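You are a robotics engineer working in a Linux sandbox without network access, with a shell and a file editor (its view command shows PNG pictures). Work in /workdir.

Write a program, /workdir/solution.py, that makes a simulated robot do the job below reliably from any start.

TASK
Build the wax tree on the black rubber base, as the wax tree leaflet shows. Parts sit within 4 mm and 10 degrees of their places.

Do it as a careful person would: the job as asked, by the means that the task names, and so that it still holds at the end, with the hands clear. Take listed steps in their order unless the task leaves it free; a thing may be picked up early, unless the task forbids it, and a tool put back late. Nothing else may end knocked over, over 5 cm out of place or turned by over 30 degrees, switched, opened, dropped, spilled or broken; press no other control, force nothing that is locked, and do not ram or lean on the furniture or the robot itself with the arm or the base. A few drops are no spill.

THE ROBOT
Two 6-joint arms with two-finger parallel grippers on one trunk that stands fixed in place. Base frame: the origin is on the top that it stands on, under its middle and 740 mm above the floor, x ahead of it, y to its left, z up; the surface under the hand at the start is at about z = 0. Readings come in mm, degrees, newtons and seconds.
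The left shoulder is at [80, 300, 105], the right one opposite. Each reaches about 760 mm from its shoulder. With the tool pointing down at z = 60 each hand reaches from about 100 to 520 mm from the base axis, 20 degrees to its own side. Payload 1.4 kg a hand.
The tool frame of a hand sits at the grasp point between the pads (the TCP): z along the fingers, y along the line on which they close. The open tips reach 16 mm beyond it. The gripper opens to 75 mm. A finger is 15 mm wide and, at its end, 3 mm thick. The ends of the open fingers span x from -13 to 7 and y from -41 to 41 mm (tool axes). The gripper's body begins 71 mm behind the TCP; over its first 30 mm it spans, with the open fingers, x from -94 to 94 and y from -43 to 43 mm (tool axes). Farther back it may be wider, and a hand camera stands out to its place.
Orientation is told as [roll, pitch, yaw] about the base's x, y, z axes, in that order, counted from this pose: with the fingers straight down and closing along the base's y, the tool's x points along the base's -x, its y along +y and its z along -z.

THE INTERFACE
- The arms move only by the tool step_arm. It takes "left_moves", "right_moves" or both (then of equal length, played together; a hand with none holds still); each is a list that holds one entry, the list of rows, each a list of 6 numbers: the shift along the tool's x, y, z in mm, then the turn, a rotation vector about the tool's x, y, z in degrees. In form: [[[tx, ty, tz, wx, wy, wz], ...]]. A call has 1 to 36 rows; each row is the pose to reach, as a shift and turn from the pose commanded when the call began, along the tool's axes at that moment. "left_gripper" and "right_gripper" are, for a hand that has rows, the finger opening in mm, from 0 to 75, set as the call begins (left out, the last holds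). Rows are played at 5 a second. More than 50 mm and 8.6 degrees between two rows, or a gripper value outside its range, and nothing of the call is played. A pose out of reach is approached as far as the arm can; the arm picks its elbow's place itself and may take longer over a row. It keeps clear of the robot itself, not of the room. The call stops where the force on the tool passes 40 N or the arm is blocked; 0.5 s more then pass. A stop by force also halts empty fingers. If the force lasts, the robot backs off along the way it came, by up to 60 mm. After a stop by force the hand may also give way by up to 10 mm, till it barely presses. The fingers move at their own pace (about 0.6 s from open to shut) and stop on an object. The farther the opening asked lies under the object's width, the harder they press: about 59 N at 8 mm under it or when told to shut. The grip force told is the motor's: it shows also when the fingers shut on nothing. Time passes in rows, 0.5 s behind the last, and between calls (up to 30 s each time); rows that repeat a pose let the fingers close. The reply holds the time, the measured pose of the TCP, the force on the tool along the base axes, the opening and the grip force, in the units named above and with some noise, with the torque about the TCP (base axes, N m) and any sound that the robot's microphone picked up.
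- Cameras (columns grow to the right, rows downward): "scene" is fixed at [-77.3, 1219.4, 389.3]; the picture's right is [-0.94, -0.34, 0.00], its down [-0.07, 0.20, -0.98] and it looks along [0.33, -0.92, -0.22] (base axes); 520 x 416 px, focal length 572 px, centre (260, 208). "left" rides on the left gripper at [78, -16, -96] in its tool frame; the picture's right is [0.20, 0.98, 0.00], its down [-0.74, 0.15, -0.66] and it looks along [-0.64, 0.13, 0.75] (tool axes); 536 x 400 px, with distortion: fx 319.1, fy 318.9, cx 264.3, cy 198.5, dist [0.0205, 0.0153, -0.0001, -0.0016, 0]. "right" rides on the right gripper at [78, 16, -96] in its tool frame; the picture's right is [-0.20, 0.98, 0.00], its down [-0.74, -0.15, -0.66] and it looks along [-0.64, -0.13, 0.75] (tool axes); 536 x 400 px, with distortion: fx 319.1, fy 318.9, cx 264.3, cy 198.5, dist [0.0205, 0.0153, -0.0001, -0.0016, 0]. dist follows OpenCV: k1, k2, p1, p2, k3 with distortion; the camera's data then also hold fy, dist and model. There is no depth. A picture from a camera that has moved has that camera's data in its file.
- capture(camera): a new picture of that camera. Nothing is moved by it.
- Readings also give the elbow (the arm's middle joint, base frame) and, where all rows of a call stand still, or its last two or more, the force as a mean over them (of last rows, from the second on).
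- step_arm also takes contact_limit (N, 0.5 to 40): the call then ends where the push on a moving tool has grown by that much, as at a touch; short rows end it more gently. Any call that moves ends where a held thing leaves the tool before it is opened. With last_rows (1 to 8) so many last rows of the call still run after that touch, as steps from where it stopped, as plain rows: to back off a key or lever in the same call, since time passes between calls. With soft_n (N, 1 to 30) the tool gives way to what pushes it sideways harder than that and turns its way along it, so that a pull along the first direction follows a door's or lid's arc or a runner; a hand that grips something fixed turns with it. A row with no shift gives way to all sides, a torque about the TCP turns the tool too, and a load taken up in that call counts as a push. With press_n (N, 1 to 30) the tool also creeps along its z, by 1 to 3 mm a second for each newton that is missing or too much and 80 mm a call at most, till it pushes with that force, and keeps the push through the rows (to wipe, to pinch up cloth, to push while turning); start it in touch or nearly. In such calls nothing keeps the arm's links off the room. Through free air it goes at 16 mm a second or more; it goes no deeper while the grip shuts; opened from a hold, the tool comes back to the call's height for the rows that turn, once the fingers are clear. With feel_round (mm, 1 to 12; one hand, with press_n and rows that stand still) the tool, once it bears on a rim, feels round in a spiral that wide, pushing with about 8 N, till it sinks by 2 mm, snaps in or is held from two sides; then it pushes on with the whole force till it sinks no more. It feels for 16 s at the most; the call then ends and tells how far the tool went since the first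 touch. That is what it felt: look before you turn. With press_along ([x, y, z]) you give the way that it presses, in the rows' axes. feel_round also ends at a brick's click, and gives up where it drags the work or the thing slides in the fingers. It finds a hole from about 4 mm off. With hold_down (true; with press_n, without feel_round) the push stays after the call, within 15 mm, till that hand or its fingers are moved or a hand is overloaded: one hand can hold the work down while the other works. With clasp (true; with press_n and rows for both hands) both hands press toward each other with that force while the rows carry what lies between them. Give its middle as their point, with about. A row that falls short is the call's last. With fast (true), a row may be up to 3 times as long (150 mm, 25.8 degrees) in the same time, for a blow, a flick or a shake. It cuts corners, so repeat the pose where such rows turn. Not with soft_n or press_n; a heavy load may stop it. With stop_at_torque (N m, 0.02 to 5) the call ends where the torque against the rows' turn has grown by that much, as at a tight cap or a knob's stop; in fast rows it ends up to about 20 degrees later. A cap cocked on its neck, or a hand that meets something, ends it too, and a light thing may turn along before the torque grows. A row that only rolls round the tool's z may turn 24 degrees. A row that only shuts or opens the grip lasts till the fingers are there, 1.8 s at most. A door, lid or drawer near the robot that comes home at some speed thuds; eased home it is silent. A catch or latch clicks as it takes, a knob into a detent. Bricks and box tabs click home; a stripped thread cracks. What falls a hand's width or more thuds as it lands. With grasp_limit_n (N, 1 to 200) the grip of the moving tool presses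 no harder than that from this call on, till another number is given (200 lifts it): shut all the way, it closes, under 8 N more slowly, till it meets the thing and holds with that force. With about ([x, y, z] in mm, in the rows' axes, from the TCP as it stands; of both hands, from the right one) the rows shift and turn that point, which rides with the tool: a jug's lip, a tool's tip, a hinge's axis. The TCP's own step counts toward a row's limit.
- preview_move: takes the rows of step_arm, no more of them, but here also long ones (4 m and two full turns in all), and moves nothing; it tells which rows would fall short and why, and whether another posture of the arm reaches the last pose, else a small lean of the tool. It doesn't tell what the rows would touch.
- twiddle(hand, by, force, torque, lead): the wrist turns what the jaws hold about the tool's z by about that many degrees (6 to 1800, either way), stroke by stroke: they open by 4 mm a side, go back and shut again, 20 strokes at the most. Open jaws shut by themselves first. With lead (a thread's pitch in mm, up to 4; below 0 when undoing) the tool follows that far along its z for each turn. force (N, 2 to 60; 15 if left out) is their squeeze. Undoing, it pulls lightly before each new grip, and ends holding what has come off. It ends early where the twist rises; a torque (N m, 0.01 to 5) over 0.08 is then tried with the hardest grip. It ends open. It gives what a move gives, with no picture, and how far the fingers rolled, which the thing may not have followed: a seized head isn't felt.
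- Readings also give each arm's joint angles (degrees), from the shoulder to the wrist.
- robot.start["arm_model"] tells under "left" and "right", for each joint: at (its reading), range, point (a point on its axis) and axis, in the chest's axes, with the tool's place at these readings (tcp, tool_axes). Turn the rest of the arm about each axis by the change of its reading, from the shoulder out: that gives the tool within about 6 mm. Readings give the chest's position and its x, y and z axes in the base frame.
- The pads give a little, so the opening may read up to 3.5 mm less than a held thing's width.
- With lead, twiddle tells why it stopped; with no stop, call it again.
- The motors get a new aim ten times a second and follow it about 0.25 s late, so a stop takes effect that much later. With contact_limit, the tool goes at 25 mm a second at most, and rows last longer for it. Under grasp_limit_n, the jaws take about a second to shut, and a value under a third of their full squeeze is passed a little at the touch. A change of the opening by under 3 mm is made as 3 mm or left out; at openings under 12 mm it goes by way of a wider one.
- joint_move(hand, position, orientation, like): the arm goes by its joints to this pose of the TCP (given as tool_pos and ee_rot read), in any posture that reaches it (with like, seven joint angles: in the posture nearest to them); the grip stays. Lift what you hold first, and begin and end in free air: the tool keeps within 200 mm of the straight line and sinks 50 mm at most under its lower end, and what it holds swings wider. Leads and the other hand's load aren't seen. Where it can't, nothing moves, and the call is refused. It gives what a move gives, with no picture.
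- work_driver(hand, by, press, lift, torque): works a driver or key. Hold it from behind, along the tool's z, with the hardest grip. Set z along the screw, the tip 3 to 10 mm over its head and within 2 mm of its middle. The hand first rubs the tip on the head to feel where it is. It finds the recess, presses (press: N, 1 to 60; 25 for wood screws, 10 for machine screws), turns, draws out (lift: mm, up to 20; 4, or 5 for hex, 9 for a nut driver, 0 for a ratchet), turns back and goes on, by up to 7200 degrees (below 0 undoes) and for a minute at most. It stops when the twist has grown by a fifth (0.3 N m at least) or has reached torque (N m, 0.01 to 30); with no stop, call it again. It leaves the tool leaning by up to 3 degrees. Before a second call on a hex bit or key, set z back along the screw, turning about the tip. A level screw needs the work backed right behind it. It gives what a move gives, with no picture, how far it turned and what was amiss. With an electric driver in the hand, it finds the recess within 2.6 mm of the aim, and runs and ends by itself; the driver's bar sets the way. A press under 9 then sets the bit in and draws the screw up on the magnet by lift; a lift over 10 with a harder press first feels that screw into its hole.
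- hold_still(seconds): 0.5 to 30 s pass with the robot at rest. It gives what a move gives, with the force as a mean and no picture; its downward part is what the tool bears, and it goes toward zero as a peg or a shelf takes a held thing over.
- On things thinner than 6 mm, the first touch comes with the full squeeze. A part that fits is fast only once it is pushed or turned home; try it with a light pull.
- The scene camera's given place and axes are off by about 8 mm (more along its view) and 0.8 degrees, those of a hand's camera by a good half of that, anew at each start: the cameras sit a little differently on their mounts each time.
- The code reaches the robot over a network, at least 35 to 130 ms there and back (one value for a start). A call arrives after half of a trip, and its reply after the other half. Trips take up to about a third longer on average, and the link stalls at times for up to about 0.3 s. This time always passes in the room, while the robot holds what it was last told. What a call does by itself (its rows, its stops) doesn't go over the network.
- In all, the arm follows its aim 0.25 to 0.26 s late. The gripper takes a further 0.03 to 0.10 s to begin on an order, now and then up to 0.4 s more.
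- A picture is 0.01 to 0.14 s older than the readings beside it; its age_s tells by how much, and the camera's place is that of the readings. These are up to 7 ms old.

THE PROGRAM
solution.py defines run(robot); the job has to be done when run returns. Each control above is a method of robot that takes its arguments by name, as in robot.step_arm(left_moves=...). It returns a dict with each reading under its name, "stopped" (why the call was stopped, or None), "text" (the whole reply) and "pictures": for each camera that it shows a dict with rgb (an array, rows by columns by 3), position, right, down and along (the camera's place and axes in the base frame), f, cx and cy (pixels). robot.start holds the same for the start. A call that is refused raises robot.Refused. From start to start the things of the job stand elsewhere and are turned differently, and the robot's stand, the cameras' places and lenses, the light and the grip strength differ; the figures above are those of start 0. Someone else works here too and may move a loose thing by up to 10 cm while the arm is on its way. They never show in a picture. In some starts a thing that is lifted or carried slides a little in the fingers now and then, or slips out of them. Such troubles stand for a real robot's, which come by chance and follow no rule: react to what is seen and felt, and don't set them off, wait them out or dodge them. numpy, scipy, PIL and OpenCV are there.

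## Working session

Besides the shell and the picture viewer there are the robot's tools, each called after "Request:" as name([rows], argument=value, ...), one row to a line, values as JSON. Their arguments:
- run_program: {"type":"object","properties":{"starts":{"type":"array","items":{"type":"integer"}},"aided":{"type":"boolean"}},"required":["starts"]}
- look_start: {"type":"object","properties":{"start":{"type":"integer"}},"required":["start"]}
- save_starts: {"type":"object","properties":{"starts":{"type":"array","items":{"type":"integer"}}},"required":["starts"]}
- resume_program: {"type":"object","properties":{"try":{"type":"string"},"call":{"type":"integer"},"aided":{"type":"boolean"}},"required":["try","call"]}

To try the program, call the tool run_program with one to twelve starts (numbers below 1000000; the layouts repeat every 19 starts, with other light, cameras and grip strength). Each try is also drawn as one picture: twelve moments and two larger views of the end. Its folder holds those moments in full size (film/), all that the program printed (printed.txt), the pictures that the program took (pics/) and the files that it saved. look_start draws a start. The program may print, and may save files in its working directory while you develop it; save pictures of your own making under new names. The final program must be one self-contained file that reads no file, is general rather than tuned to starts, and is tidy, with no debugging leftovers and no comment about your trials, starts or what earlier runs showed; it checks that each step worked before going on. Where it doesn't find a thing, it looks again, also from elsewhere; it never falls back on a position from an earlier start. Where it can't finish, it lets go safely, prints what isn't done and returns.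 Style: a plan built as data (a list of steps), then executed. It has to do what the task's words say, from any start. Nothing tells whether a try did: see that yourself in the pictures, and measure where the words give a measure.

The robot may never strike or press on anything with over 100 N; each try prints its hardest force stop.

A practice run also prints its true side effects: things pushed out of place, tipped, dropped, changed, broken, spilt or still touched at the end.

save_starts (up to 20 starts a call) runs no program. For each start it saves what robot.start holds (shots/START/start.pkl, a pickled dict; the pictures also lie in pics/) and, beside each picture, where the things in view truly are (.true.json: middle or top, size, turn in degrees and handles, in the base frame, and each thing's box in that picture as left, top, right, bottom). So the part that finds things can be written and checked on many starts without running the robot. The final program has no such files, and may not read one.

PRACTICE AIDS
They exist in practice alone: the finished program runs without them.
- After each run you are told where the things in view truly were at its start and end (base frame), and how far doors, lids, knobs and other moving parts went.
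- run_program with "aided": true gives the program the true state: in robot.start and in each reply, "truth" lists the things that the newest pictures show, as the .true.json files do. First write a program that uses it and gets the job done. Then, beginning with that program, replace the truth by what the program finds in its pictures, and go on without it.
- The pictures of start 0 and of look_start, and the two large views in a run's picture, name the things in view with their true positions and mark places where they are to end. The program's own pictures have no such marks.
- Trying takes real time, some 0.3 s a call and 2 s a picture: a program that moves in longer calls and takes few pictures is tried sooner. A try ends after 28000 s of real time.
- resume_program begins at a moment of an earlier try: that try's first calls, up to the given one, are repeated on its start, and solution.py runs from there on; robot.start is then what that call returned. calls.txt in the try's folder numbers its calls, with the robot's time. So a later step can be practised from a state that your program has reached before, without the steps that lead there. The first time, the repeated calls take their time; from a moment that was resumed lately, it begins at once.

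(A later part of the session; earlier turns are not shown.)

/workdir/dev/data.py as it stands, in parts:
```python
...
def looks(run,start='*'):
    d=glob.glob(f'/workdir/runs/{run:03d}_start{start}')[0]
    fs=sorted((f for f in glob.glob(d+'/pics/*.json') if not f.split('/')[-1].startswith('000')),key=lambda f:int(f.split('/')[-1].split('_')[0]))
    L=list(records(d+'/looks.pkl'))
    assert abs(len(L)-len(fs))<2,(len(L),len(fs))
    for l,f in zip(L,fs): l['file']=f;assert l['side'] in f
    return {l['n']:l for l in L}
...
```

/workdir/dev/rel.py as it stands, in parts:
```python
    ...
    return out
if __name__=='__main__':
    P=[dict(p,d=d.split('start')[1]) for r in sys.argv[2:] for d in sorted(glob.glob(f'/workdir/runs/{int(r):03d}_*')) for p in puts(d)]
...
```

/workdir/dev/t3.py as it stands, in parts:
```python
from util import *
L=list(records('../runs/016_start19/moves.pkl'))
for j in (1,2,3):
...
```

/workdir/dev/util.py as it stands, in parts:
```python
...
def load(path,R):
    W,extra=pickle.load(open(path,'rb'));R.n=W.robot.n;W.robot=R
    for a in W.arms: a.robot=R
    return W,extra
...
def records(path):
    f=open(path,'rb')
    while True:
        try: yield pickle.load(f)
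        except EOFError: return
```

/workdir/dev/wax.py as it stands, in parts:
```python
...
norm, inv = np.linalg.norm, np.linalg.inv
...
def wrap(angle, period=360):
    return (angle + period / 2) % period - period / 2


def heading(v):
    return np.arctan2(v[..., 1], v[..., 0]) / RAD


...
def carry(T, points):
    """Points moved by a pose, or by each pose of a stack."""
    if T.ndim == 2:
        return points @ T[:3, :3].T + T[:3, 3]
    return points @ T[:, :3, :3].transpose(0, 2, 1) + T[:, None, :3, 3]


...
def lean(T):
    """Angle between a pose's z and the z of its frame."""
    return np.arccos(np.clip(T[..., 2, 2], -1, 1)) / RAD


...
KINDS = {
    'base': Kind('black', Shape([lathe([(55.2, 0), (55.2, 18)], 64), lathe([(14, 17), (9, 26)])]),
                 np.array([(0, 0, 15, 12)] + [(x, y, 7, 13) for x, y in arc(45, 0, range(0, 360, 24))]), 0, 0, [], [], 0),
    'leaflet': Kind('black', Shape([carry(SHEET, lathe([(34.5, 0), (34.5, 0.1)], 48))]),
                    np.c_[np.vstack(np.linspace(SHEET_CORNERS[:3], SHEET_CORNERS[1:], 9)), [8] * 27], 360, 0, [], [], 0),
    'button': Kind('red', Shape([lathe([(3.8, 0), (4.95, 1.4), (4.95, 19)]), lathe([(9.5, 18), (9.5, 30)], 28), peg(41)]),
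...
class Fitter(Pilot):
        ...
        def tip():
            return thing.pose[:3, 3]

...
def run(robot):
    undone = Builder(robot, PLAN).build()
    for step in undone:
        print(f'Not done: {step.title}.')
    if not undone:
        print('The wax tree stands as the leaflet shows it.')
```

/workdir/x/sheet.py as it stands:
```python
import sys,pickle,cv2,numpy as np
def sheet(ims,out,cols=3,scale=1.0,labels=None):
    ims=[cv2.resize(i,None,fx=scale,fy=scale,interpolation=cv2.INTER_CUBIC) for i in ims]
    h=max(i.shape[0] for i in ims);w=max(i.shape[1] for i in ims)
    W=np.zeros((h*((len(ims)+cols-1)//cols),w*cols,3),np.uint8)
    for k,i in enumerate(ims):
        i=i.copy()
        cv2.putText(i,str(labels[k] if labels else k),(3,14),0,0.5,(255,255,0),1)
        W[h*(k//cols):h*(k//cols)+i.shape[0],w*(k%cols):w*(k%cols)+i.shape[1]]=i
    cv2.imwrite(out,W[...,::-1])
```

View /workdir/v/a.png

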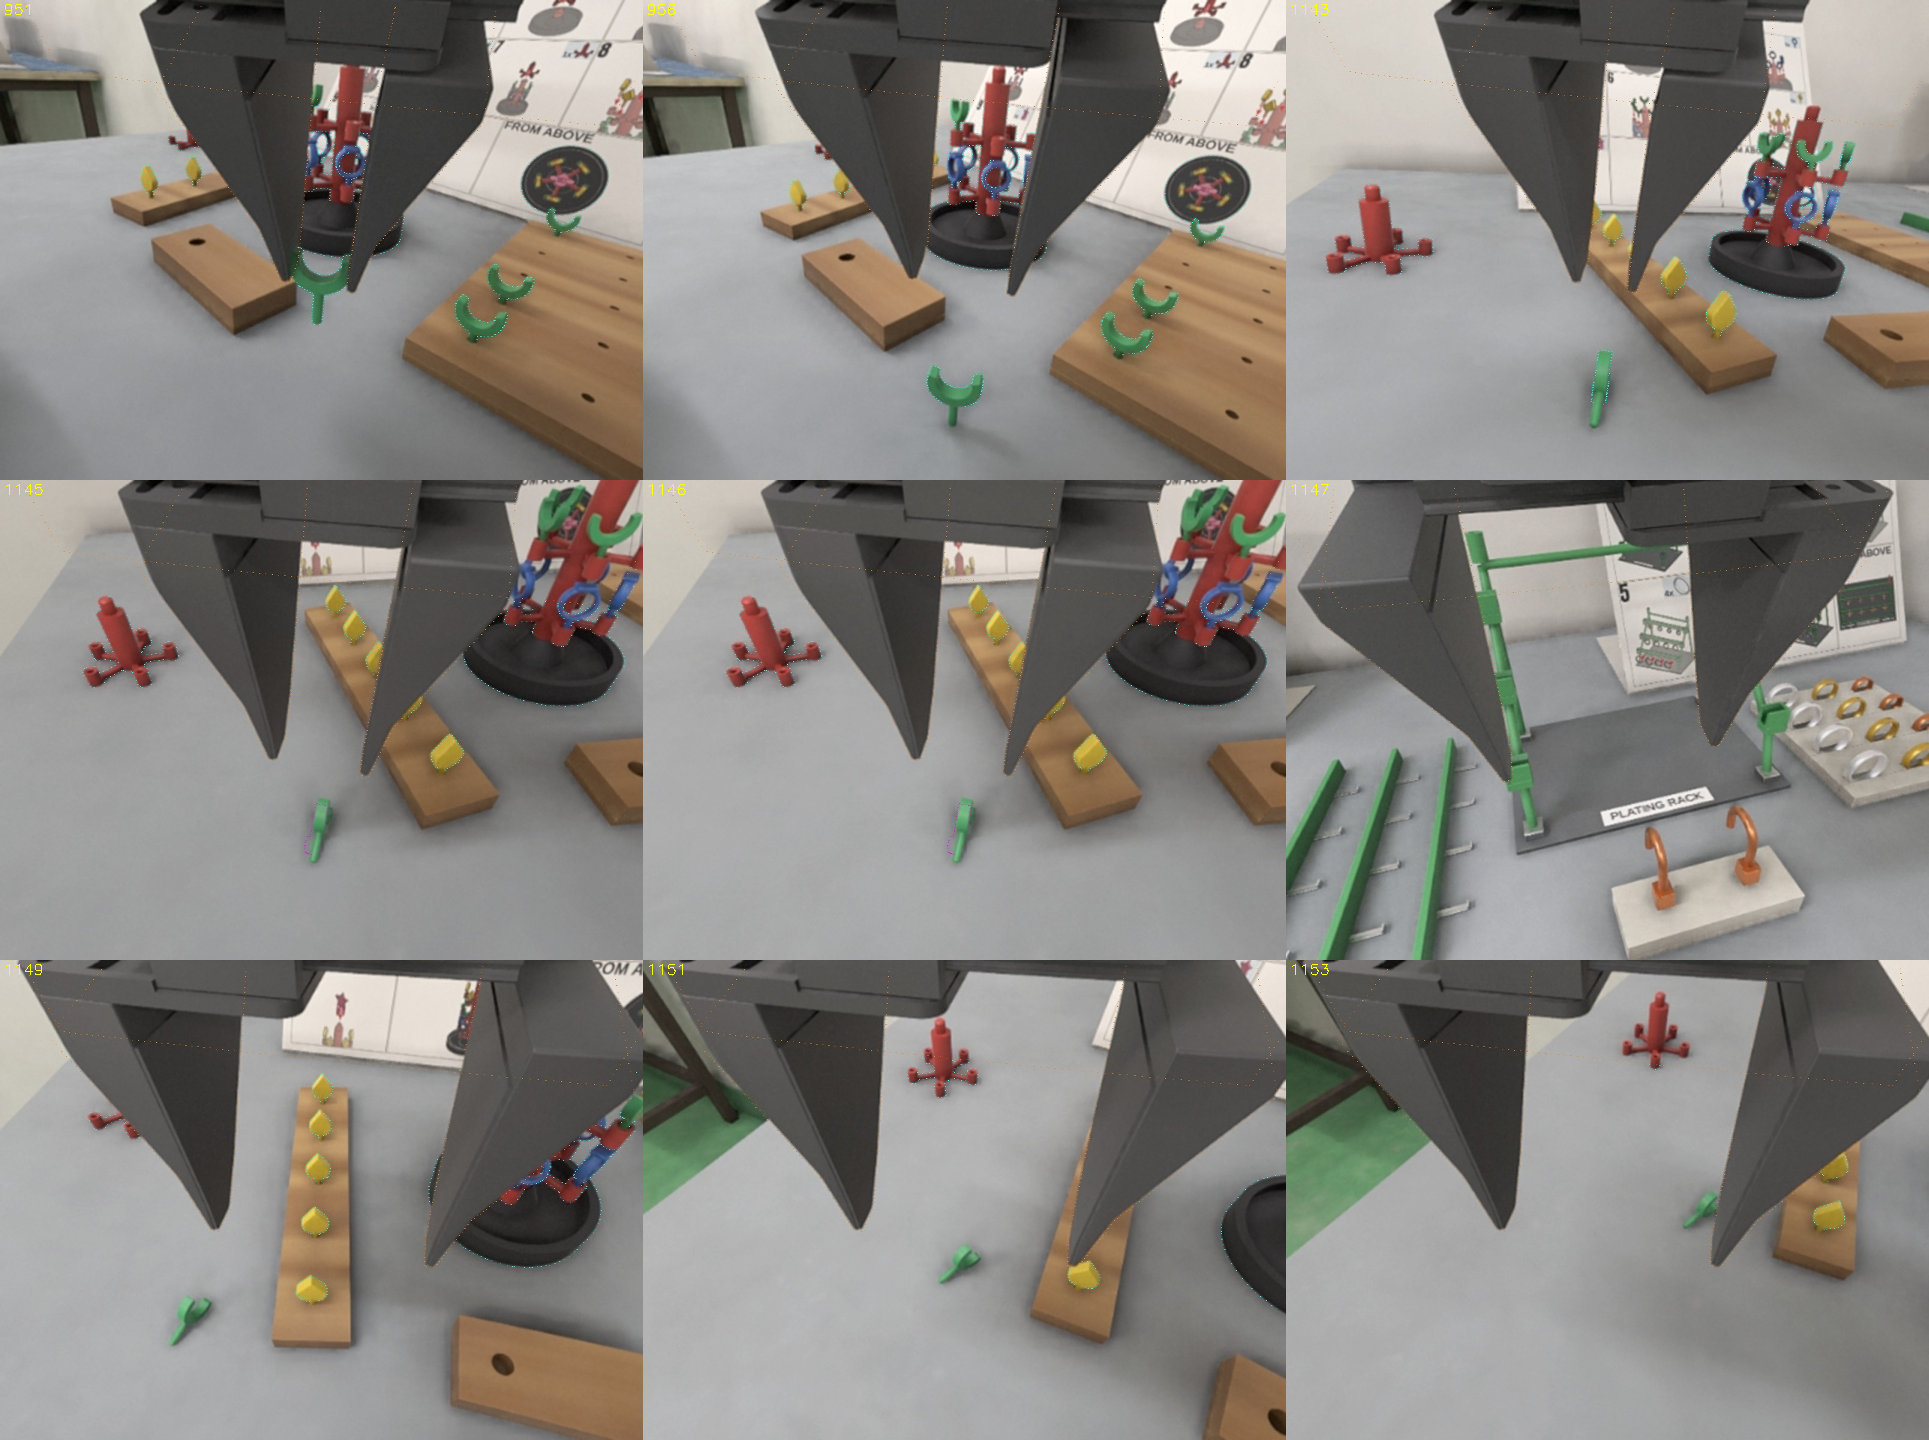

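```bash
cd /workdir && cat dev/tr.py; ls runs/021_start10/film; python3 - <<'E'
import sys;sys.path.insert(0,'dev')
from util import *
L=list(records('runs/021_start10/looks.pkl'))
for t in L[-1]['truth']: print(t)
E
```

```text
# tr.py run start [from to]: changes of the true tree
from util import *
import glob
d=glob.glob(f'/workdir/runs/{int(sys.argv[1]):03d}_start{sys.argv[2]}')[0]
lo,hi=map(int,sys.argv[3:5]) if len(sys.argv)>3 else (0,99999)
state={}
for l in records(d+'/looks.pkl'):
    T=l['truth'] or []
    for t in T:
        if 'base' in t['name']: state['base']=(*t['centre'][:2],t['yaw'])
    if 'base' not in state: continue
    b=np.array(state['base'][:2]);out=[]
    for t in T:
        c=np.array(t['centre'])
        if not t['name'].startswith('wax') or norm(c[:2]-b)>36: continue
        nm=t['name'].split()[1][:2].replace('ru','wh').replace('sp','bu');z=c[2]
        zs={'bu':[28],'wh':[66,112,158],'ri':[60],'cr':[102],'dr':[151],'st':[199]}[nm]
        if min(abs(z-np.array(zs)))>2: continue
        key=nm+(str(int(round((z-20)/46))) if nm=='wh' else '' if nm in('bu','st') else '@%d'%(round(heading(c[:2]-b)/24)*24))
        v=(round(wrap(t['yaw'],72 if nm=='wh' else 180)),t['tilt'])
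        o=state.get(key)
        if o is None or abs(wrap(o[0]-v[0],72 if nm=='wh' else 180))>1 or abs(o[1]-v[1])>3: out.append(f'{key}:{v[0]}/{v[1]}');state[key]=v
    if out and lo<=l['n']<=hi: print(l['n'],state['base'],' '.join(out))
00_0s.png
01_56s.png
02_94s.png
03_152s.png
04_214s.png
05_334s.png
06_467s.png
07_678s.png
08_793s.png
09_979s.png
10_1145s.png
11_1392s.png
{'name': 'rubber sprue base', 'centre': [424.0, -14.0, 13.0], 'size': [110.0, 110.0, 26.0], 'yaw': 165.0, 'tilt': 0, 'foot_top_z': [0.0, 26.0]}
{'name': 'wax sprue button', 'centre': [424.0, -14.0, 28.0], 'size': [19.0, 19.0, 41.0], 'yaw': 64.0, 'tilt': 0, 'foot_top_z': [8.0, 49.0]}
{'name': 'wax runner wheel', 'centre': [427.0, -13.0, 158.0], 'size': [68.0, 66.0, 57.0], 'yaw': 93.0, 'tilt': 0, 'foot_top_z': [130.0, 187.0]}
{'name': 'wax ring pattern', 'centre': [425.0, 18.0, 60.0], 'size': [21.0, 8.0, 38.0], 'yaw': 171.0, 'tilt': 8, 'foot_top_z': [39.0, 80.0]}
{'name': 'wax ring pattern', 'centre': [455.0, -8.0, 60.0], 'size': [21.0, 8.0, 38.0], 'yaw': -74.0, 'tilt': 8, 'foot_top_z': [40.0, 80.0]}
{'name': 'wax ring pattern', 'centre': [405.0, -37.0, 60.0], 'size': [21.0, 8.0, 38.0], 'yaw': 137.0, 'tilt': 7, 'foot_top_z': [40.0, 80.0]}
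{'name': 'wax ring pattern', 'centre': [441.0, -41.0, 60.0], 'size': [21.0, 8.0, 38.0], 'yaw': -148.0, 'tilt': 7, 'foot_top_z': [40.0, 79.0]}
{'name': 'wax ring pattern', 'centre': [395.0, -2.0, 60.0], 'size': [21.0, 8.0, 38.0], 'yaw': -114.0, 'tilt': 0, 'foot_top_z': [41.0, 78.0]}
{'name': 'wax runner wheel', 'centre': [422.0, -16.0, 66.0], 'size': [68.0, 66.0, 57.0], 'yaw': -41.0, 'tilt': 0, 'foot_top_z': [38.0, 95.0]}
{'name': 'wax crescent pattern', 'centre': [439.0, -40.0, 102.0], 'size': [22.0, 6.0, 30.0], 'yaw': -147.0, 'tilt': 0, 'foot_top_z': [87.0, 117.0]}
{'name': 'wax crescent pattern', 'centre': [455.0, -6.0, 102.0], 'size': [22.0, 6.0, 30.0], 'yaw': -83.0, 'tilt': 8, 'foot_top_z': [86.0, 118.0]}
{'name': 'wax crescent pattern', 'centre': [404.0, -37.0, 102.0], 'size': [22.0, 6.0, 30.0], 'yaw': 141.0, 'tilt': 8, 'foot_top_z': [85.0, 119.0]}
{'name': 'wax crescent pattern', 'centre': [428.0, 17.0, 102.0], 'size': [22.0, 6.0, 30.0], 'yaw': 170.0, 'tilt': 8, 'foot_top_z': [85.0, 119.0]}
{'name': 'wax crescent pattern', 'centre': [395.0, -2.0, 102.0], 'size': [22.0, 6.0, 30.0], 'yaw': -110.0, 'tilt': 8, 'foot_top_z': [85.0, 119.0]}
{'name': 'wax runner wheel', 'centre': [427.0, -13.0, 112.0], 'size': [68.0, 66.0, 57.0], 'yaw': 102.0, 'tilt': 0, 'foot_top_z': [84.0, 141.0]}
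{'name': 'wax drop pattern', 'centre': [433.0, -42.0, 151.0], 'size': [17.0, 6.0, 37.0], 'yaw': -164.0, 'tilt': 7, 'foot_top_z': [132.0, 171.0]}
```

View /workdir/runs/021_start10/film.png

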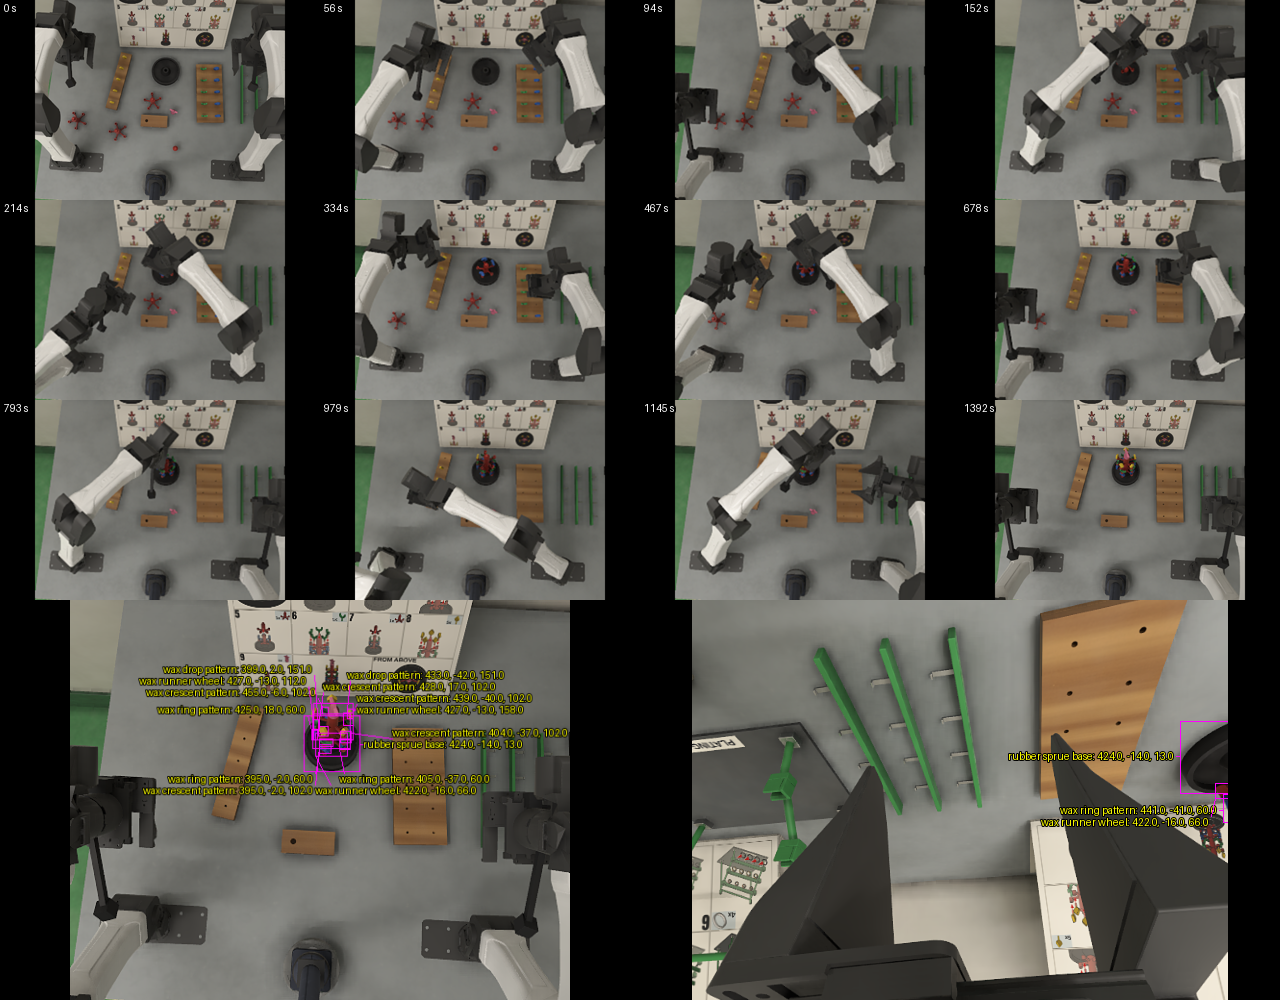

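```bash
cd /workdir && python3 - <<'E'
import json,glob
for s in range(19):
    T={}
    for f in glob.glob(f'shots/{s}/pics/*.true.json'):
        d=json.load(open(f))
        for t in (d if isinstance(d,list) else d.get('things',[])):
            if 'base' in t['name'] and 'rubber' in t['name']: T=t
    print(s,T.get('centre'),T.get('yaw'))
E
cat > dev/judge.py <<'E'
# judge.py run [starts]: the true tree at the last sight of each part
from util import *
import glob
def judge(d,verbose=True):
    st={};b=None;pats=[]
    for l in records(d+'/looks.pkl'):
        T=l['truth'] or []
        for t in T:
            if 'rubber' in t['name']: b=np.array(t['centre'][:2])
        if b is None: continue
        for t in T:
            c=np.array(t['centre'])
            if not t['name'].startswith('wax') or norm(c[:2]-b)>40: continue
            nm=t['name'].split()[1][:2].replace('ru','wh').replace('sp','bu');z=c[2]
            zs={'bu':[28],'wh':[66,112,158],'ri':[60],'cr':[102],'dr':[151],'st':[199]}[nm]
            if min(abs(z-np.array(zs)))>3: continue
            t=dict(t,n=l['n'],h=heading(c[:2]-b),nm=nm)
            if nm in('ri','cr','dr'):
                pats=[p for p in pats if p['nm']!=nm or abs(wrap(p['h']-t['h']))>30]+[t]
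            else: st[nm+(str(int(round((z-20)/46))) if nm=='wh' else '')]=t
    if 'wh1' not in st: print(d,'no tree');return
    ref=st['wh1']['yaw'];o=[]
    for k in 'wh2','wh3','st':
        if k in st: o.append(f"{k} {wrap(st[k]['yaw']-ref,36):+.0f}/{st[k]['tilt']}")
    for nm,w in ('ri','wh1'),('cr','wh2'),('dr','wh3'):
        if w not in st: continue
        o.append(nm+' '+' '.join(f"{wrap(p['yaw']-st[w]['yaw'],36):+.0f}/{p['tilt']}" for p in sorted(pats,key=lambda p:p['h']) if p['nm']==nm))
    print(d.split('/')[-1],' | '.join(o))
if __name__=='__main__':
    for d in sorted(sum([glob.glob(f'/workdir/runs/{int(sys.argv[1]):03d}_start{s}') for s in sys.argv[2:] or ['*']],[])): judge(d)
E
cd dev; for r in 19 20 21; do python3 judge.py $r; done
```

```text
0 [385.0, 41.0, 13.0] 142.0
1 [365.0, 10.0, 13.0] -90.0
2 [375.0, 365.0, 13.0] 49.0
3 [374.0, -38.0, 13.0] -166.0
4 [373.0, 230.0, 13.0] 76.0
5 [339.0, -26.0, 13.0] 97.0
6 [356.0, 237.0, 13.0] -124.0
7 [290.0, 70.0, 13.0] -90.0
8 [377.0, 256.0, 13.0] 135.0
9 [349.0, 256.0, 13.0] 74.0
10 [424.0, -14.0, 13.0] 165.0
11 [334.0, -17.0, 13.0] 18.0
12 [343.0, -28.0, 13.0] -34.0
13 [349.0, 88.0, 13.0] -100.0
14 [392.0, 84.0, 13.0] 64.0
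15 [361.0, -64.0, 13.0] 62.0
16 [337.0, 183.0, 13.0] -86.0
17 [339.0, -37.0, 13.0] -96.0
18 [381.0, -15.0, 13.0] 25.0
/workdir/runs/020_start10 no tree
020_start11 wh2 -2/0 | wh3 -1/0 | ri +4/7 +4/8 -5/8 -5/7 -2/0 | cr -1/0 +0/0 +2/8 +2/0 +5/0 | dr +0/7
020_start12 wh2 -5/0 | wh3 -6/0 | ri -9/0 +12/0 +1/8 +14/8 +17/8 | cr -4/8 +7/7 +8/8 -8/0 +13/8 | dr +4/8
020_start13 wh2 +0/0 | wh3 +1/0 | ri -5/7 +0/7 -4/7 +4/8 -5/8 | cr +0/0 +1/8 +3/7 -3/1 +1/7 | dr -4/8 -1/7 +2/5
020_start14 wh2 -2/0 | wh3 -2/0 | ri -2/8 +4/8 +3/0 +4/8 -5/8 | cr +1/0 +3/1 +1/0 +1/0 +0/0 | dr -1/7
/workdir/runs/020_start9 no tree
021_start10 wh2 -1/0 | wh3 -10/0 | ri -2/7 +1/7 +3/8 -4/8 -1/0 | cr +3/8 +3/0 -5/8 -4/8 +4/8 | dr -5/7
021_start12 wh2 -1/0 | wh3 -2/0 | ri -2/1 -1/1 +0/2 -5/7 -4/8 | cr -4/8 +2/7 +2/8 +4/8 +2/7 | dr -4/8
021_start15 wh2 +0/0 | wh3 +0/0 | ri +5/8 -4/8 +0/0 +5/8 -4/8 | cr +3/0 +2/0 +3/0 +1/0 +2/0 | dr +1/7 +2/8
021_start16 wh2 -3/0 | wh3 -7/0 | ri +4/8 +3/0 +0/0 -4/8 +3/0 | cr -4/8 -4/8 -1/0 +4/8 -1/0 | dr +5/8 +3/7
021_start17 wh2 -1/0 | wh3 +0/0 | ri -1/0 +1/0 +3/0 +0/0 -4/8 | cr +3/8 -1/8 +0/0 +1/0 +0/8 | dr +2/0 +5/8 +0/0
021_start9 wh2 -1/0 | ri -2/0 +5/0 -2/0 +5/8 +3/0 | cr -2/0 -2/0 +0/0 +1/7Traceback (most recent call last):
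  File "/workdir/dev/judge.py", line 30, in <module>
    for d in sorted(sum([glob.glob(f'/workdir/runs/{int(sys.argv[1]):03d}_start{s}') for s in sys.argv[2:] or ['*']],[])): judge(d)
                                                                                                                           ~~~~~^^^
  File "/workdir/dev/judge.py", line 7, in judge
    T=l['truth'] or []
      ~^^^^^^^^^
KeyError: 'truth'
```

```bash
cd /workdir/dev; python3 tr.py 21 16; echo; python3 tr.py 21 15; echo; python3 tr.py 20 12 | tail -40
```

```text
103 (337.0, 183.0, -86.0) bu:53/1
147 (337.0, 183.0, -86.0) wh1:15/0
186 (337.0, 183.0, -86.0) ri@-144:-58/0
237 (337.0, 183.0, -86.0) ri@144:53/1
284 (337.0, 183.0, -86.0) ri@72:-23/1
326 (337.0, 183.0, -86.0) ri@-72:17/1
363 (337.0, 183.0, -86.0) ri@-144:-56/0
367 (337.0, 183.0, -86.0) ri@0:86/0
410 (337.0, 183.0, -86.0) wh2:15/0
453 (337.0, 183.0, -86.0) cr@144:52/1
496 (337.0, 183.0, -86.0) cr@0:85/7
525 (337.0, 183.0, -86.0) cr@0:83/9 cr@144:51/10 wh2:14/4
528 (337.0, 183.0, -86.0) wh2:14/0
541 (337.0, 183.0, -86.0) cr@-72:12/8
580 (337.0, 183.0, -86.0) cr@144:51/6
584 (337.0, 183.0, -86.0) cr@-144:-58/0
622 (337.0, 183.0, -86.0) cr@0:83/2 cr@144:55/1
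626 (337.0, 183.0, -86.0) cr@72:-21/0
644 (337.0, 183.0, -86.0) ri@0:86/6 ri@72:-26/8 ri@-144:-55/4 cr@72:-19/8 cr@-72:14/7 cr@0:-87/0 cr@-144:-51/0
646 (337.0, 183.0, -86.0) ri@0:87/1 ri@-144:-53/8 cr@-72:16/8 cr@0:-87/6 cr@-144:-51/7 wh2:12/0
665 (337.0, 183.0, -86.0) cr@72:-18/1 cr@-72:19/6 wh2:14/0
666 (337.0, 183.0, -86.0) cr@0:-86/2
669 (337.0, 183.0, -86.0) cr@144:50/6
700 (337.0, 183.0, -86.0) cr@-144:-51/0
702 (337.0, 183.0, -86.0) cr@-72:13/7
731 (337.0, 183.0, -86.0) cr@0:83/0
749 (337.0, 183.0, -86.0) cr@-72:10/8 cr@-144:-53/0
751 (337.0, 183.0, -86.0) cr@72:-20/0 cr@-72:7/8 cr@144:47/0 wh2:12/0
773 (337.0, 183.0, -86.0) cr@-144:-60/4
817 (337.0, 183.0, -86.0) cr@-144:-60/8
821 (337.0, 183.0, -86.0) ri@144:54/7 wh3:11/0 cr@72:-20/6 cr@0:82/4 cr@144:47/5
906 (337.0, 183.0, -86.0) dr@144:45/7
938 (337.0, 183.0, -86.0) ri@144:55/2
942 (337.0, 183.0, -86.0) dr@144:43/8
1043 (337.0, 183.0, -86.0) dr@-72:10/8
1049 (337.0, 183.0, -86.0) dr@-72:8/5
1051 (337.0, 183.0, -86.0) cr@144:47/0
1087 (337.0, 183.0, -86.0) wh3:9/1 dr@120:41/9
1089 (337.0, 183.0, -86.0) cr@0:83/0
1113 (337.0, 183.0, -86.0) dr@144:41/5
1127 (337.0, 183.0, -86.0) cr@-144:-62/8
1129 (337.0, 183.0, -86.0) dr@144:39/6
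1169 (337.0, 183.0, -86.0) cr@-144:-64/8
1186 (337.0, 183.0, -86.0) dr@144:48/7
1213 (337.0, 183.0, -86.0) dr@-96:13/8
1224 (337.0, 183.0, -86.0) dr@120:48/8 dr@-72:13/8

133 (361.0, -64.0, 62.0) bu:-6/0
181 (361.0, -64.0, 62.0) wh1:4/0
218 (361.0, -64.0, 62.0) ri@48:-33/0
257 (361.0, -64.0, 62.0) ri@48:-33/4
261 (361.0, -64.0, 62.0) ri@-96:2/0
307 (361.0, -64.0, 62.0) ri@120:39/1
345 (361.0, -64.0, 62.0) ri@48:-35/10 ri@-72:1/12 wh1:2/5
346 (361.0, -64.0, 62.0) ri@120:38/12
348 (361.0, -64.0, 62.0) ri@120:25/8 ri@-24:74/3 ri@-96:-2/8 wh1:1/0
397 (361.0, -64.0, 62.0) ri@-168:-70/1
415 (361.0, -64.0, 62.0) ri@72:-34/7
417 (361.0, -64.0, 62.0) ri@72:-26/7 ri@0:80/0 ri@-144:-64/4 ri@-72:5/5 wh1:8/0
436 (361.0, -64.0, 62.0) ri@48:-23/8
440 (361.0, -64.0, 62.0) ri@144:44/7
473 (361.0, -64.0, 62.0) ri@120:44/7 ri@-144:-62/8
480 (361.0, -64.0, 62.0) ri@72:-23/8 wh2:9/0
532 (361.0, -64.0, 62.0) ri@-144:-60/8 cr@72:-27/4
566 (361.0, -64.0, 62.0) cr@72:-27/0 cr@-144:-61/0
611 (361.0, -64.0, 62.0) cr@0:83/0
653 (361.0, -64.0, 62.0) cr@-72:10/0
702 (361.0, -64.0, 62.0) ri@120:42/8 cr@144:46/0
746 (361.0, -64.0, 62.0) cr@72:-27/6 cr@0:83/6
749 (361.0, -64.0, 62.0) wh3:11/3
815 (361.0, -64.0, 62.0) cr@0:83/0
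870 (361.0, -64.0, 62.0) wh3:9/0
886 (361.0, -64.0, 62.0) ri@120:40/8
928 (361.0, -64.0, 62.0) cr@72:-27/2 dr@0:81/7
1032 (361.0, -64.0, 62.0) dr@120:46/8

91 (343.0, -28.0, -34.0) bu:-55/0
139 (343.0, -28.0, -34.0) wh1:34/0
183 (343.0, -28.0, -34.0) ri@168:72/8
221 (343.0, -28.0, -34.0) ri@168:74/8
224 (343.0, -28.0, -34.0) ri@144:73/8 ri@24:-73/2 wh1:32/0
265 (343.0, -28.0, -34.0) ri@-48:30/1
310 (343.0, -28.0, -34.0) ri@-120:-43/4
339 (343.0, -28.0, -34.0) ri@-120:-43/8
340 (343.0, -28.0, -34.0) ri@-144:-43/7
343 (343.0, -28.0, -34.0) ri@96:-4/0
385 (343.0, -28.0, -34.0) wh2:32/0
426 (343.0, -28.0, -34.0) cr@168:69/0
464 (343.0, -28.0, -34.0) cr@-120:-42/0
508 (343.0, -28.0, -34.0) cr@0:-75/8
545 (343.0, -28.0, -34.0) cr@24:-74/3
551 (343.0, -28.0, -34.0) cr@96:-4/7
596 (343.0, -28.0, -34.0) cr@96:-2/8 cr@-48:34/2
620 (288.0, -61.0, -45.0) bu:-76/0 wh2:17/0 ri@48:-74/8 ri@-24:58/8 ri@-120:-39/7 ri@120:5/7 ri@-168:49/7 wh1:-14/0 cr@72:-27/1 cr@144:66/8 cr@-72:23/7 cr@0:63/8 cr@-144:-59/8
625 (288.0, -61.0, -45.0) cr@0:61/8
678 (288.0, -61.0, -45.0) ri@-96:-39/7
773 (288.0, -61.0, -45.0) wh3:16/2
820 (288.0, -61.0, -45.0) ri@48:-72/8 ri@-168:49/3
903 (288.0, -61.0, -45.0) dr@144:56/5
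988 (288.0, -61.0, -45.0) ri@-96:-38/0 ri@120:3/8
```

```bash
cd /workdir/dev; cat > cmp.py <<'E'
# cmp.py run [starts]: belief against truth for seated patterns
from util import *
import glob
rows=[]
for d in sorted(sum([glob.glob(f'/workdir/runs/{int(sys.argv[1]):03d}_start{s}') for s in sys.argv[2:] or ['*']],[])):
    for l in records(d+'/looks.pkl'):
        T=l['truth'] or []
        def tr(name,P):
            m=carry(P,KINDS[name].shape.middle)
            c=[t for t in T if name in t['name'] and 'wax' in t['name'] and norm(np.array(t['centre'])-m-off)<9]
            return c[0] if c else None
        B=[(n,l['cam']@P,s) for n,P,s,_ in l['things']]
        bs=[P for n,P,s in B if n=='base'];tb=[t for t in T if 'rubber' in t['name']]
        if not bs or not tb: continue
        off=np.array(tb[0]['centre'])-carry(bs[0],13*Z)
        W=[(P,tr(n,P),s) for n,P,s in B if n=='wheel' and P[2,3]>30]
        for n,P,s in B:
            if KINDS[n].foot and P[2,3]>35 and s:
                w=[w for w in W if abs(P[2,3]-w[0][2,3]-3.2)<1.5];t=tr(n,P)
                if w and t and w[0][1] and w[0][2]:
                    R=inv(w[0][0])@P
                    rows.append((int(d.split('start')[1]),l['n'],'rcd'.index(n[0]),round(heading(R[:3,3])/18),wrap(heading(R[:3,0]),36),lean(P),wrap(t['yaw']-w[0][1]['yaw'],36),t['tilt'],heading(P[2,:3]*-1)))
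rows=np.array(rows)
for k in np.unique(np.c_[rows[:,[0,2,3]],rows[:,7]>5],axis=0):
    r=rows[(np.c_[rows[:,[0,2,3]],rows[:,7]>5]==k).all(1)]
    r=r[-15:]
    print(k.astype(int),len(r),'belief yaw %.1f lean %.1f  true %.1f %.1f  dir %.0f'%tuple(np.median(r[:,4:],0)))
E
python3 cmp.py 21
```

```text
[ 9  0 -7  0] 15 belief yaw -1.9 lean 0.3  true -2.0 0.0  dir -170
[ 9  0 -3  0] 15 belief yaw 4.7 lean 0.1  true 5.0 0.0  dir 171
[9 0 1 0] 15 belief yaw -2.8 lean 0.5  true -2.0 0.0  dir -132
[9 0 5 1] 15 belief yaw 3.3 lean 8.0  true 5.0 8.0  dir -165
[9 0 9 0] 15 belief yaw 2.4 lean 0.3  true 3.0 0.0  dir 150
[ 9  1 -3  0] 15 belief yaw -1.7 lean 0.2  true -2.0 0.0  dir 69
[9 1 1 0] 15 belief yaw 0.6 lean 0.3  true 0.0 0.0  dir 128
[9 1 5 1] 15 belief yaw 1.5 lean 6.5  true 1.0 7.0  dir -53
[9 1 9 0] 15 belief yaw -2.7 lean 0.3  true -2.0 0.0  dir 20
[10  0 -7  0] 15 belief yaw 1.1 lean 0.2  true 2.0 0.0  dir -36
[10  0 -7  1] 15 belief yaw 1.0 lean 5.9  true 1.0 7.0  dir -68
[10  0 -3  0] 15 belief yaw 2.1 lean 0.2  true 3.0 0.0  dir -118
[10  0  1  1] 15 belief yaw -1.2 lean 7.2  true -1.0 8.0  dir 161
[10  0  5  0] 15 belief yaw -0.2 lean 0.3  true 0.0 0.0  dir -102
[10  0  5  1] 15 belief yaw 0.4 lean 5.5  true 0.0 7.0  dir -20
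[10  0  9  0] 15 belief yaw -2.8 lean 1.3  true -2.0 0.0  dir 8
[10  0  9  1] 8 belief yaw -4.1 lean 5.7  true -2.0 7.0  dir 20
[10  1 -7  0] 15 belief yaw 3.8 lean 0.3  true 4.0 0.0  dir 6
[10  1 -3  0] 15 belief yaw -4.8 lean 4.9  true -4.0 5.0  dir -22
[10  1 -3  1] 15 belief yaw -4.5 lean 6.2  true -4.0 8.0  dir -19
[10  1  1  0] 4 belief yaw -1.0 lean 3.6  true -0.5 3.5  dir -5
[10  1  1  1] 15 belief yaw 0.7 lean 6.5  true 0.0 7.0  dir -20
[10  1  5  0] 15 belief yaw 1.3 lean 0.5  true 1.0 0.0  dir -154
[10  1  5  1] 15 belief yaw 1.1 lean 6.7  true 2.0 8.0  dir -162
[10  1  9  0] 15 belief yaw 2.5 lean 0.4  true 3.0 0.0  dir -165
[10  1  9  1] 15 belief yaw 2.5 lean 6.2  true 3.0 7.0  dir -52
[10  2 -7  0] 15 belief yaw -5.1 lean 1.8  true -5.0 0.0  dir 158
[10  2 -7  1] 15 belief yaw -6.0 lean 6.8  true -5.0 7.0  dir 112
[12  0 -7  0] 15 belief yaw -1.5 lean 0.5  true -1.0 0.0  dir -164
[12  0 -3  0] 15 belief yaw -0.7 lean 1.1  true 0.0 0.0  dir 97
[12  0 -3  1] 15 belief yaw 0.1 lean 6.5  true 1.0 7.0  dir 102
[12  0  1  0] 10 belief yaw -2.6 lean 4.0  true -2.0 5.0  dir -16
[12  0  1  1] 15 belief yaw -3.1 lean 6.9  true -4.0 7.0  dir -33
[12  0  5  0] 15 belief yaw 0.6 lean 2.1  true 1.0 2.0  dir -99
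[12  0  5  1] 15 belief yaw -3.3 lean 7.7  true -4.0 8.0  dir -19
[12  0  9  0] 15 belief yaw -2.7 lean 0.7  true -2.0 0.0  dir -160
[12  0  9  1] 15 belief yaw -2.4 lean 7.1  true -2.0 7.0  dir -147
[12  1 -7  0] 15 belief yaw -2.2 lean 4.6  true -2.0 5.0  dir 132
[12  1 -7  1] 15 belief yaw -3.2 lean 7.9  true -4.0 8.0  dir 148
[12  1 -3  0] 15 belief yaw 1.8 lean 0.2  true 2.0 0.0  dir 125
[12  1  1  0] 15 belief yaw 1.3 lean 0.7  true 2.0 0.0  dir -153
[12  1  1  1] 15 belief yaw 0.6 lean 5.9  true 1.0 7.0  dir -161
[12  1  5  0] 15 belief yaw 0.1 lean 5.2  true 0.0 5.0  dir -107
[12  1  5  1] 15 belief yaw 2.7 lean 7.7  true 3.0 8.0  dir -163
[12  1  9  0] 15 belief yaw 1.7 lean 0.6  true 2.0 0.0  dir -2
[12  2 -3  0] 15 belief yaw 0.9 lean 5.0  true 1.0 5.0  dir -19
[12  2 -3  1] 15 belief yaw -3.7 lean 7.4  true -4.0 8.0  dir 156
[15  0 -7  0] 15 belief yaw 0.1 lean 0.7  true 0.0 0.0  dir 30
[15  0 -7  1] 15 belief yaw -1.4 lean 8.2  true -3.0 8.0  dir -17
[15  0 -3  0] 15 belief yaw 0.4 lean 3.8  true 0.0 4.0  dir 21
[15  0 -3  1] 15 belief yaw 2.1 lean 8.0  true 5.0 8.0  dir 19
[15  0  1  0] 15 belief yaw -2.9 lean 5.4  true -3.0 5.0  dir 104
[15  0  1  1] 15 belief yaw -3.7 lean 6.9  true -4.0 7.0  dir 129
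[15  0  5  0] 15 belief yaw 0.4 lean 0.1  true 0.0 0.0  dir 134
[15  0  9  0] 15 belief yaw -0.7 lean 4.3  true 0.0 5.0  dir 123
[15  0  9  1] 15 belief yaw 4.3 lean 7.5  true 5.0 8.0  dir -148
[15  1 -7  0] 15 belief yaw 2.4 lean 0.3  true 3.0 0.0  dir -104
[15  1 -3  0] 15 belief yaw 1.7 lean 0.4  true 2.0 0.0  dir 7
[15  1  1  0] 15 belief yaw 2.6 lean 0.2  true 3.0 0.0  dir -99
[15  1  1  1] 2 belief yaw 4.0 lean 5.8  true 3.0 7.0  dir -20
[15  1  5  0] 15 belief yaw 1.3 lean 1.5  true 1.0 0.0  dir -134
[15  1  5  1] 15 belief yaw 0.7 lean 6.8  true 1.0 7.0  dir -90
[15  1  9  0] 15 belief yaw 1.7 lean 0.1  true 2.0 0.0  dir -84
[15  2  1  1] 15 belief yaw 0.4 lean 7.2  true 1.0 7.0  dir -14
[15  2  9  1] 1 belief yaw 2.1 lean 6.7  true 2.0 8.0  dir 21
[16  0 -7  0] 15 belief yaw 0.5 lean 0.3  true 0.0 0.0  dir -128
[16  0 -7  1] 15 belief yaw 4.5 lean 7.6  true 4.0 8.0  dir 18
[16  0 -3  0] 15 belief yaw 2.6 lean 0.2  true 3.0 0.0  dir 148
[16  0  1  0] 15 belief yaw 0.3 lean 0.2  true 0.0 0.0  dir -105
[16  0  1  1] 1 belief yaw 0.2 lean 6.1  true -1.0 6.0  dir 29
[16  0  5  0] 15 belief yaw -1.8 lean 0.3  true -2.0 0.0  dir 152
[16  0  5  1] 15 belief yaw -4.2 lean 8.0  true -4.0 8.0  dir -18
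[16  0  9  0] 15 belief yaw 3.9 lean 0.8  true 4.0 0.0  dir 10
[16  0  9  1] 5 belief yaw 4.1 lean 5.3  true 3.0 8.0  dir -141
[16  1 -7  1] 15 belief yaw -4.6 lean 8.0  true -4.0 8.0  dir 162
[16  1 -3  0] 15 belief yaw -0.7 lean 0.1  true -1.0 0.0  dir 109
[16  1 -3  1] 15 belief yaw -2.0 lean 6.2  true -1.0 7.0  dir -138
[16  1  1  0] 15 belief yaw 4.5 lean 0.4  true 4.0 0.0  dir 138
[16  1  1  1] 15 belief yaw 4.2 lean 7.5  true 4.0 8.0  dir 24
[16  1  5  0] 15 belief yaw -1.2 lean 0.4  true -1.0 0.0  dir -60
[16  1  5  1] 15 belief yaw -1.7 lean 5.3  true -1.0 7.0  dir 86
[16  1  9  0] 15 belief yaw 0.6 lean 4.1  true 0.0 4.0  dir 138
[16  1  9  1] 15 belief yaw -2.0 lean 7.2  true -4.0 8.0  dir 142
[16  2 -7  0] 1 belief yaw -2.6 lean 4.6  true -3.0 5.0  dir 8
[16  2 -7  1] 15 belief yaw 0.4 lean 6.5  true 1.0 7.0  dir 18
[16  2  5  0] 7 belief yaw -3.1 lean 5.2  true -4.0 5.0  dir 89
[16  2  5  1] 15 belief yaw 3.5 lean 6.6  true 3.0 7.0  dir 132
[17  0 -7  0] 15 belief yaw 0.6 lean 0.1  true 1.0 0.0  dir 13
[17  0 -3  0] 15 belief yaw 2.3 lean 0.3  true 3.0 0.0  dir -104
[17  0  1  0] 15 belief yaw -0.7 lean 0.7  true 0.0 0.0  dir -17
[17  0  5  1] 15 belief yaw -4.4 lean 8.0  true -4.0 8.0  dir 165
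[17  0  9  0] 15 belief yaw -0.8 lean 0.4  true -1.0 0.0  dir 14
[17  1 -7  1] 15 belief yaw 1.9 lean 7.1  true 3.0 8.0  dir 45
[17  1 -3  1] 15 belief yaw -0.6 lean 7.5  true -1.0 8.0  dir -5
[17  1  1  0] 15 belief yaw -0.2 lean 0.4  true 0.0 0.0  dir 117
[17  1  5  0] 15 belief yaw 1.2 lean 0.5  true 1.0 0.0  dir -45
[17  1  5  1] 7 belief yaw 0.4 lean 6.3  true 1.0 7.0  dir 45
[17  1  9  0] 15 belief yaw 1.3 lean 4.8  true 2.0 5.0  dir 128
[17  1  9  1] 15 belief yaw 0.7 lean 7.4  true 0.0 8.0  dir -179
[17  2 -3  1] 15 belief yaw 3.8 lean 5.9  true 5.0 6.0  dir 22
```

```bash
cd /workdir/dev; cat rel.py; cat > tip.py <<'E'
# tip.py run...: when do upright patterns tip / wheels turn (truth), and by which move
from util import *
import glob
from collections import Counter
C=Counter();Wt=[]
for r in sys.argv[1:]:
  for d in sorted(glob.glob(f'/workdir/runs/{int(r):03d}_start*')):
    moves=list(records(d+'/moves.pkl'));b=None;pats=[];wh={};lastn=0
    for l in records(d+'/looks.pkl'):
        T=l['truth'] or []
        for t in T:
            if 'rubber' in t['name']: b=np.array(t['centre'][:2])
        if b is None: continue
        def ev(n0): 
            m=[m for m in moves if n0<=m['n']<l['n']]
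            return '+'.join(dict.fromkeys(x['tag'] for x in m))+':'+'/'.join(dict.fromkeys('pat' if x['held'] in('ring','crescent','drop') else str(x['held']) for x in m))
        for t in T:
            c=np.array(t['centre'])
            if not t['name'].startswith('wax') or norm(c[:2]-b)>40: continue
            nm=t['name'].split()[1][:2].replace('ru','wh').replace('sp','bu');z=c[2]
            zs={'bu':[28],'wh':[66,112,158],'ri':[60],'cr':[102],'dr':[151],'st':[199]}[nm]
            if min(abs(z-np.array(zs)))>2: continue
            t=dict(t,n=l['n'],h=heading(c[:2]-b),nm=nm)
            if nm in('ri','cr','dr'):
                o=[p for p in pats if p['nm']==nm and abs(wrap(p['h']-t['h']))<=30]
                pats=[p for p in pats if p not in o]+[t]
                if not o: C['first',nm,t['tilt']>3]+=1
                elif o[0]['tilt']<=3<t['tilt']: C['tip',ev(o[0]['n'])]+=1
                elif o[0]['tilt']>3>=t['tilt']: C['untip']+=1
            elif nm=='wh':
                k=round((z-20)/46);o=wh.get(k);wh[k]=t
                if o and (abs(wrap(t['yaw']-o['yaw']))>1 or t['tilt']>=3>o['tilt']): print(d[-11:],l['n'],'wh',k,'turn',wrap(t['yaw']-o['yaw']),'tilt',t['tilt'],ev(o['n']))
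for k in sorted(C,key=str): print(k,C[k])
E
python3 tip.py 20 21
```

```text
import sys,glob,re,numpy as np
np.set_printoptions(precision=1,suppress=True,linewidth=200)
def puts(d):
    last=None;cur=None;out=[];name='';nud=0
    for l in open(d+'/printed.txt'):
        if l.startswith('PICK'): w=l.split();name=w[3][:2];n=int(w[1]);side=w[2][0];width=w[-3];nud=sinks=0;var=''
        if 'nudge' in l: nud+=1
        if 'SINK' in l: sinks+=1
        if l.startswith('VARIANT'): var=l.split()[1]
        m=re.search(r'in seat \[([^\]]*)\]',l)
        if m:
            last=np.array(m[1].split(),float)
            if cur: cur['after'].append(last)
        if re.search(r'grip \((?!0,)',l) and last is not None and not cur: cur=dict(name=name,n=n,side=side,width=width,before=last,after=[],nud=nud,sinks=sinks,var=var)
        if l.startswith('CHECK'):
            if cur and cur['after']: out.append(cur)
            cur=last=None
    return out
if __name__=='__main__':
    P=[dict(p,d=d.split('start')[1]) for r in sys.argv[2:] for d in sorted(glob.glob(f'/workdir/runs/{int(r):03d}_*')) for p in puts(d)]
    P=[p for p in P if p['name'] in('ri','cr','dr')]
    if sys.argv[1]=='v':
        for p in P: print(p['d'],p['n'],p['name'],p['side'],p['width'],p['var'],p['nud'],p['sinks'],p['before'],p['after'][-1][3:])
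    for v in sorted({p['var'] for p in P}):
      for k in('ri','cr','dr'):
        Q=[p for p in P if p['name']==k and p['var']==v]
        if not Q: continue
        A=np.array([p['after'][-1] for p in Q]);ln=np.hypot(A[:,3],A[:,4])
        print(v,k,len(Q),'leaning %.2f'%(ln>3.5).mean(),'yaw rms %.1f max %.1f'%(np.sqrt((A[:,5]**2).mean()),abs(A[:,5]).max()),'before yaw rms %.1f'%np.sqrt(np.mean([p['before'][5]**2 for p in Q])),'nudges %.1f sinks %.2f'%(np.mean([p['nud'] for p in Q]),np.mean([p['sinks'] for p in Q])))
020_start12 224 wh 1 turn -2.0 tilt 0 nudge:pat
020_start12 620 wh 2 turn -87.0 tilt 0 glide:None/wheel
020_start12 620 wh 1 turn -118.0 tilt 0 glide:None/wheel
020_start13 246 wh 1 turn -3.0 tilt 4 nudge:pat
020_start13 304 wh 1 turn -6.0 tilt 0 glide:pat
020_start13 319 wh 1 turn 2.0 tilt 0 nudge:pat
020_start13 376 wh 1 turn -2.0 tilt 0 nudge:pat
021_start10 819 wh 3 turn -2.0 tilt 0 nudge:pat
021_start10 935 wh 3 turn 2.0 tilt 2 nudge:pat
021_start10 951 wh 3 turn -2.0 tilt 0 :
021_start10 959 wh 3 turn -2.0 tilt 0 nudge:pat
021_start10 1041 wh 3 turn 2.0 tilt 0 nudge:pat
021_start10 1070 wh 3 turn -3.0 tilt 1 nudge:pat
021_start15 345 wh 1 turn -1.0 tilt 5 nudge:pat
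021_start15 417 wh 1 turn 7.0 tilt 0 glide:pat
021_start15 867 wh 3 turn -1.0 tilt 4 nudge:pat
021_start16 525 wh 2 turn -1.0 tilt 4 nudge:pat
021_start16 665 wh 2 turn 2.0 tilt 0 nudge:pat
021_start17 677 wh 3 turn 2.0 tilt 0 nudge:pat
('first', 'cr', False) 29
('first', 'cr', True) 20
('first', 'dr', False) 2
('first', 'dr', True) 13
('first', 'ri', False) 39
('first', 'ri', True) 11
('tip', ':') 2
('tip', 'glide+nudge+grip:pat/None') 4
('tip', 'glide:None/wheel') 7
('tip', 'glide:pat') 7
('tip', 'grip:None') 4
('tip', 'grip:pat') 6
('tip', 'grip:star') 1
('tip', 'grip:wheel') 10
('tip', 'nudge:pat') 17
('tip', 'nudge:star') 3
('tip', 'nudge:wheel') 9
('tip', 'press:wheel') 5
untip 52
```

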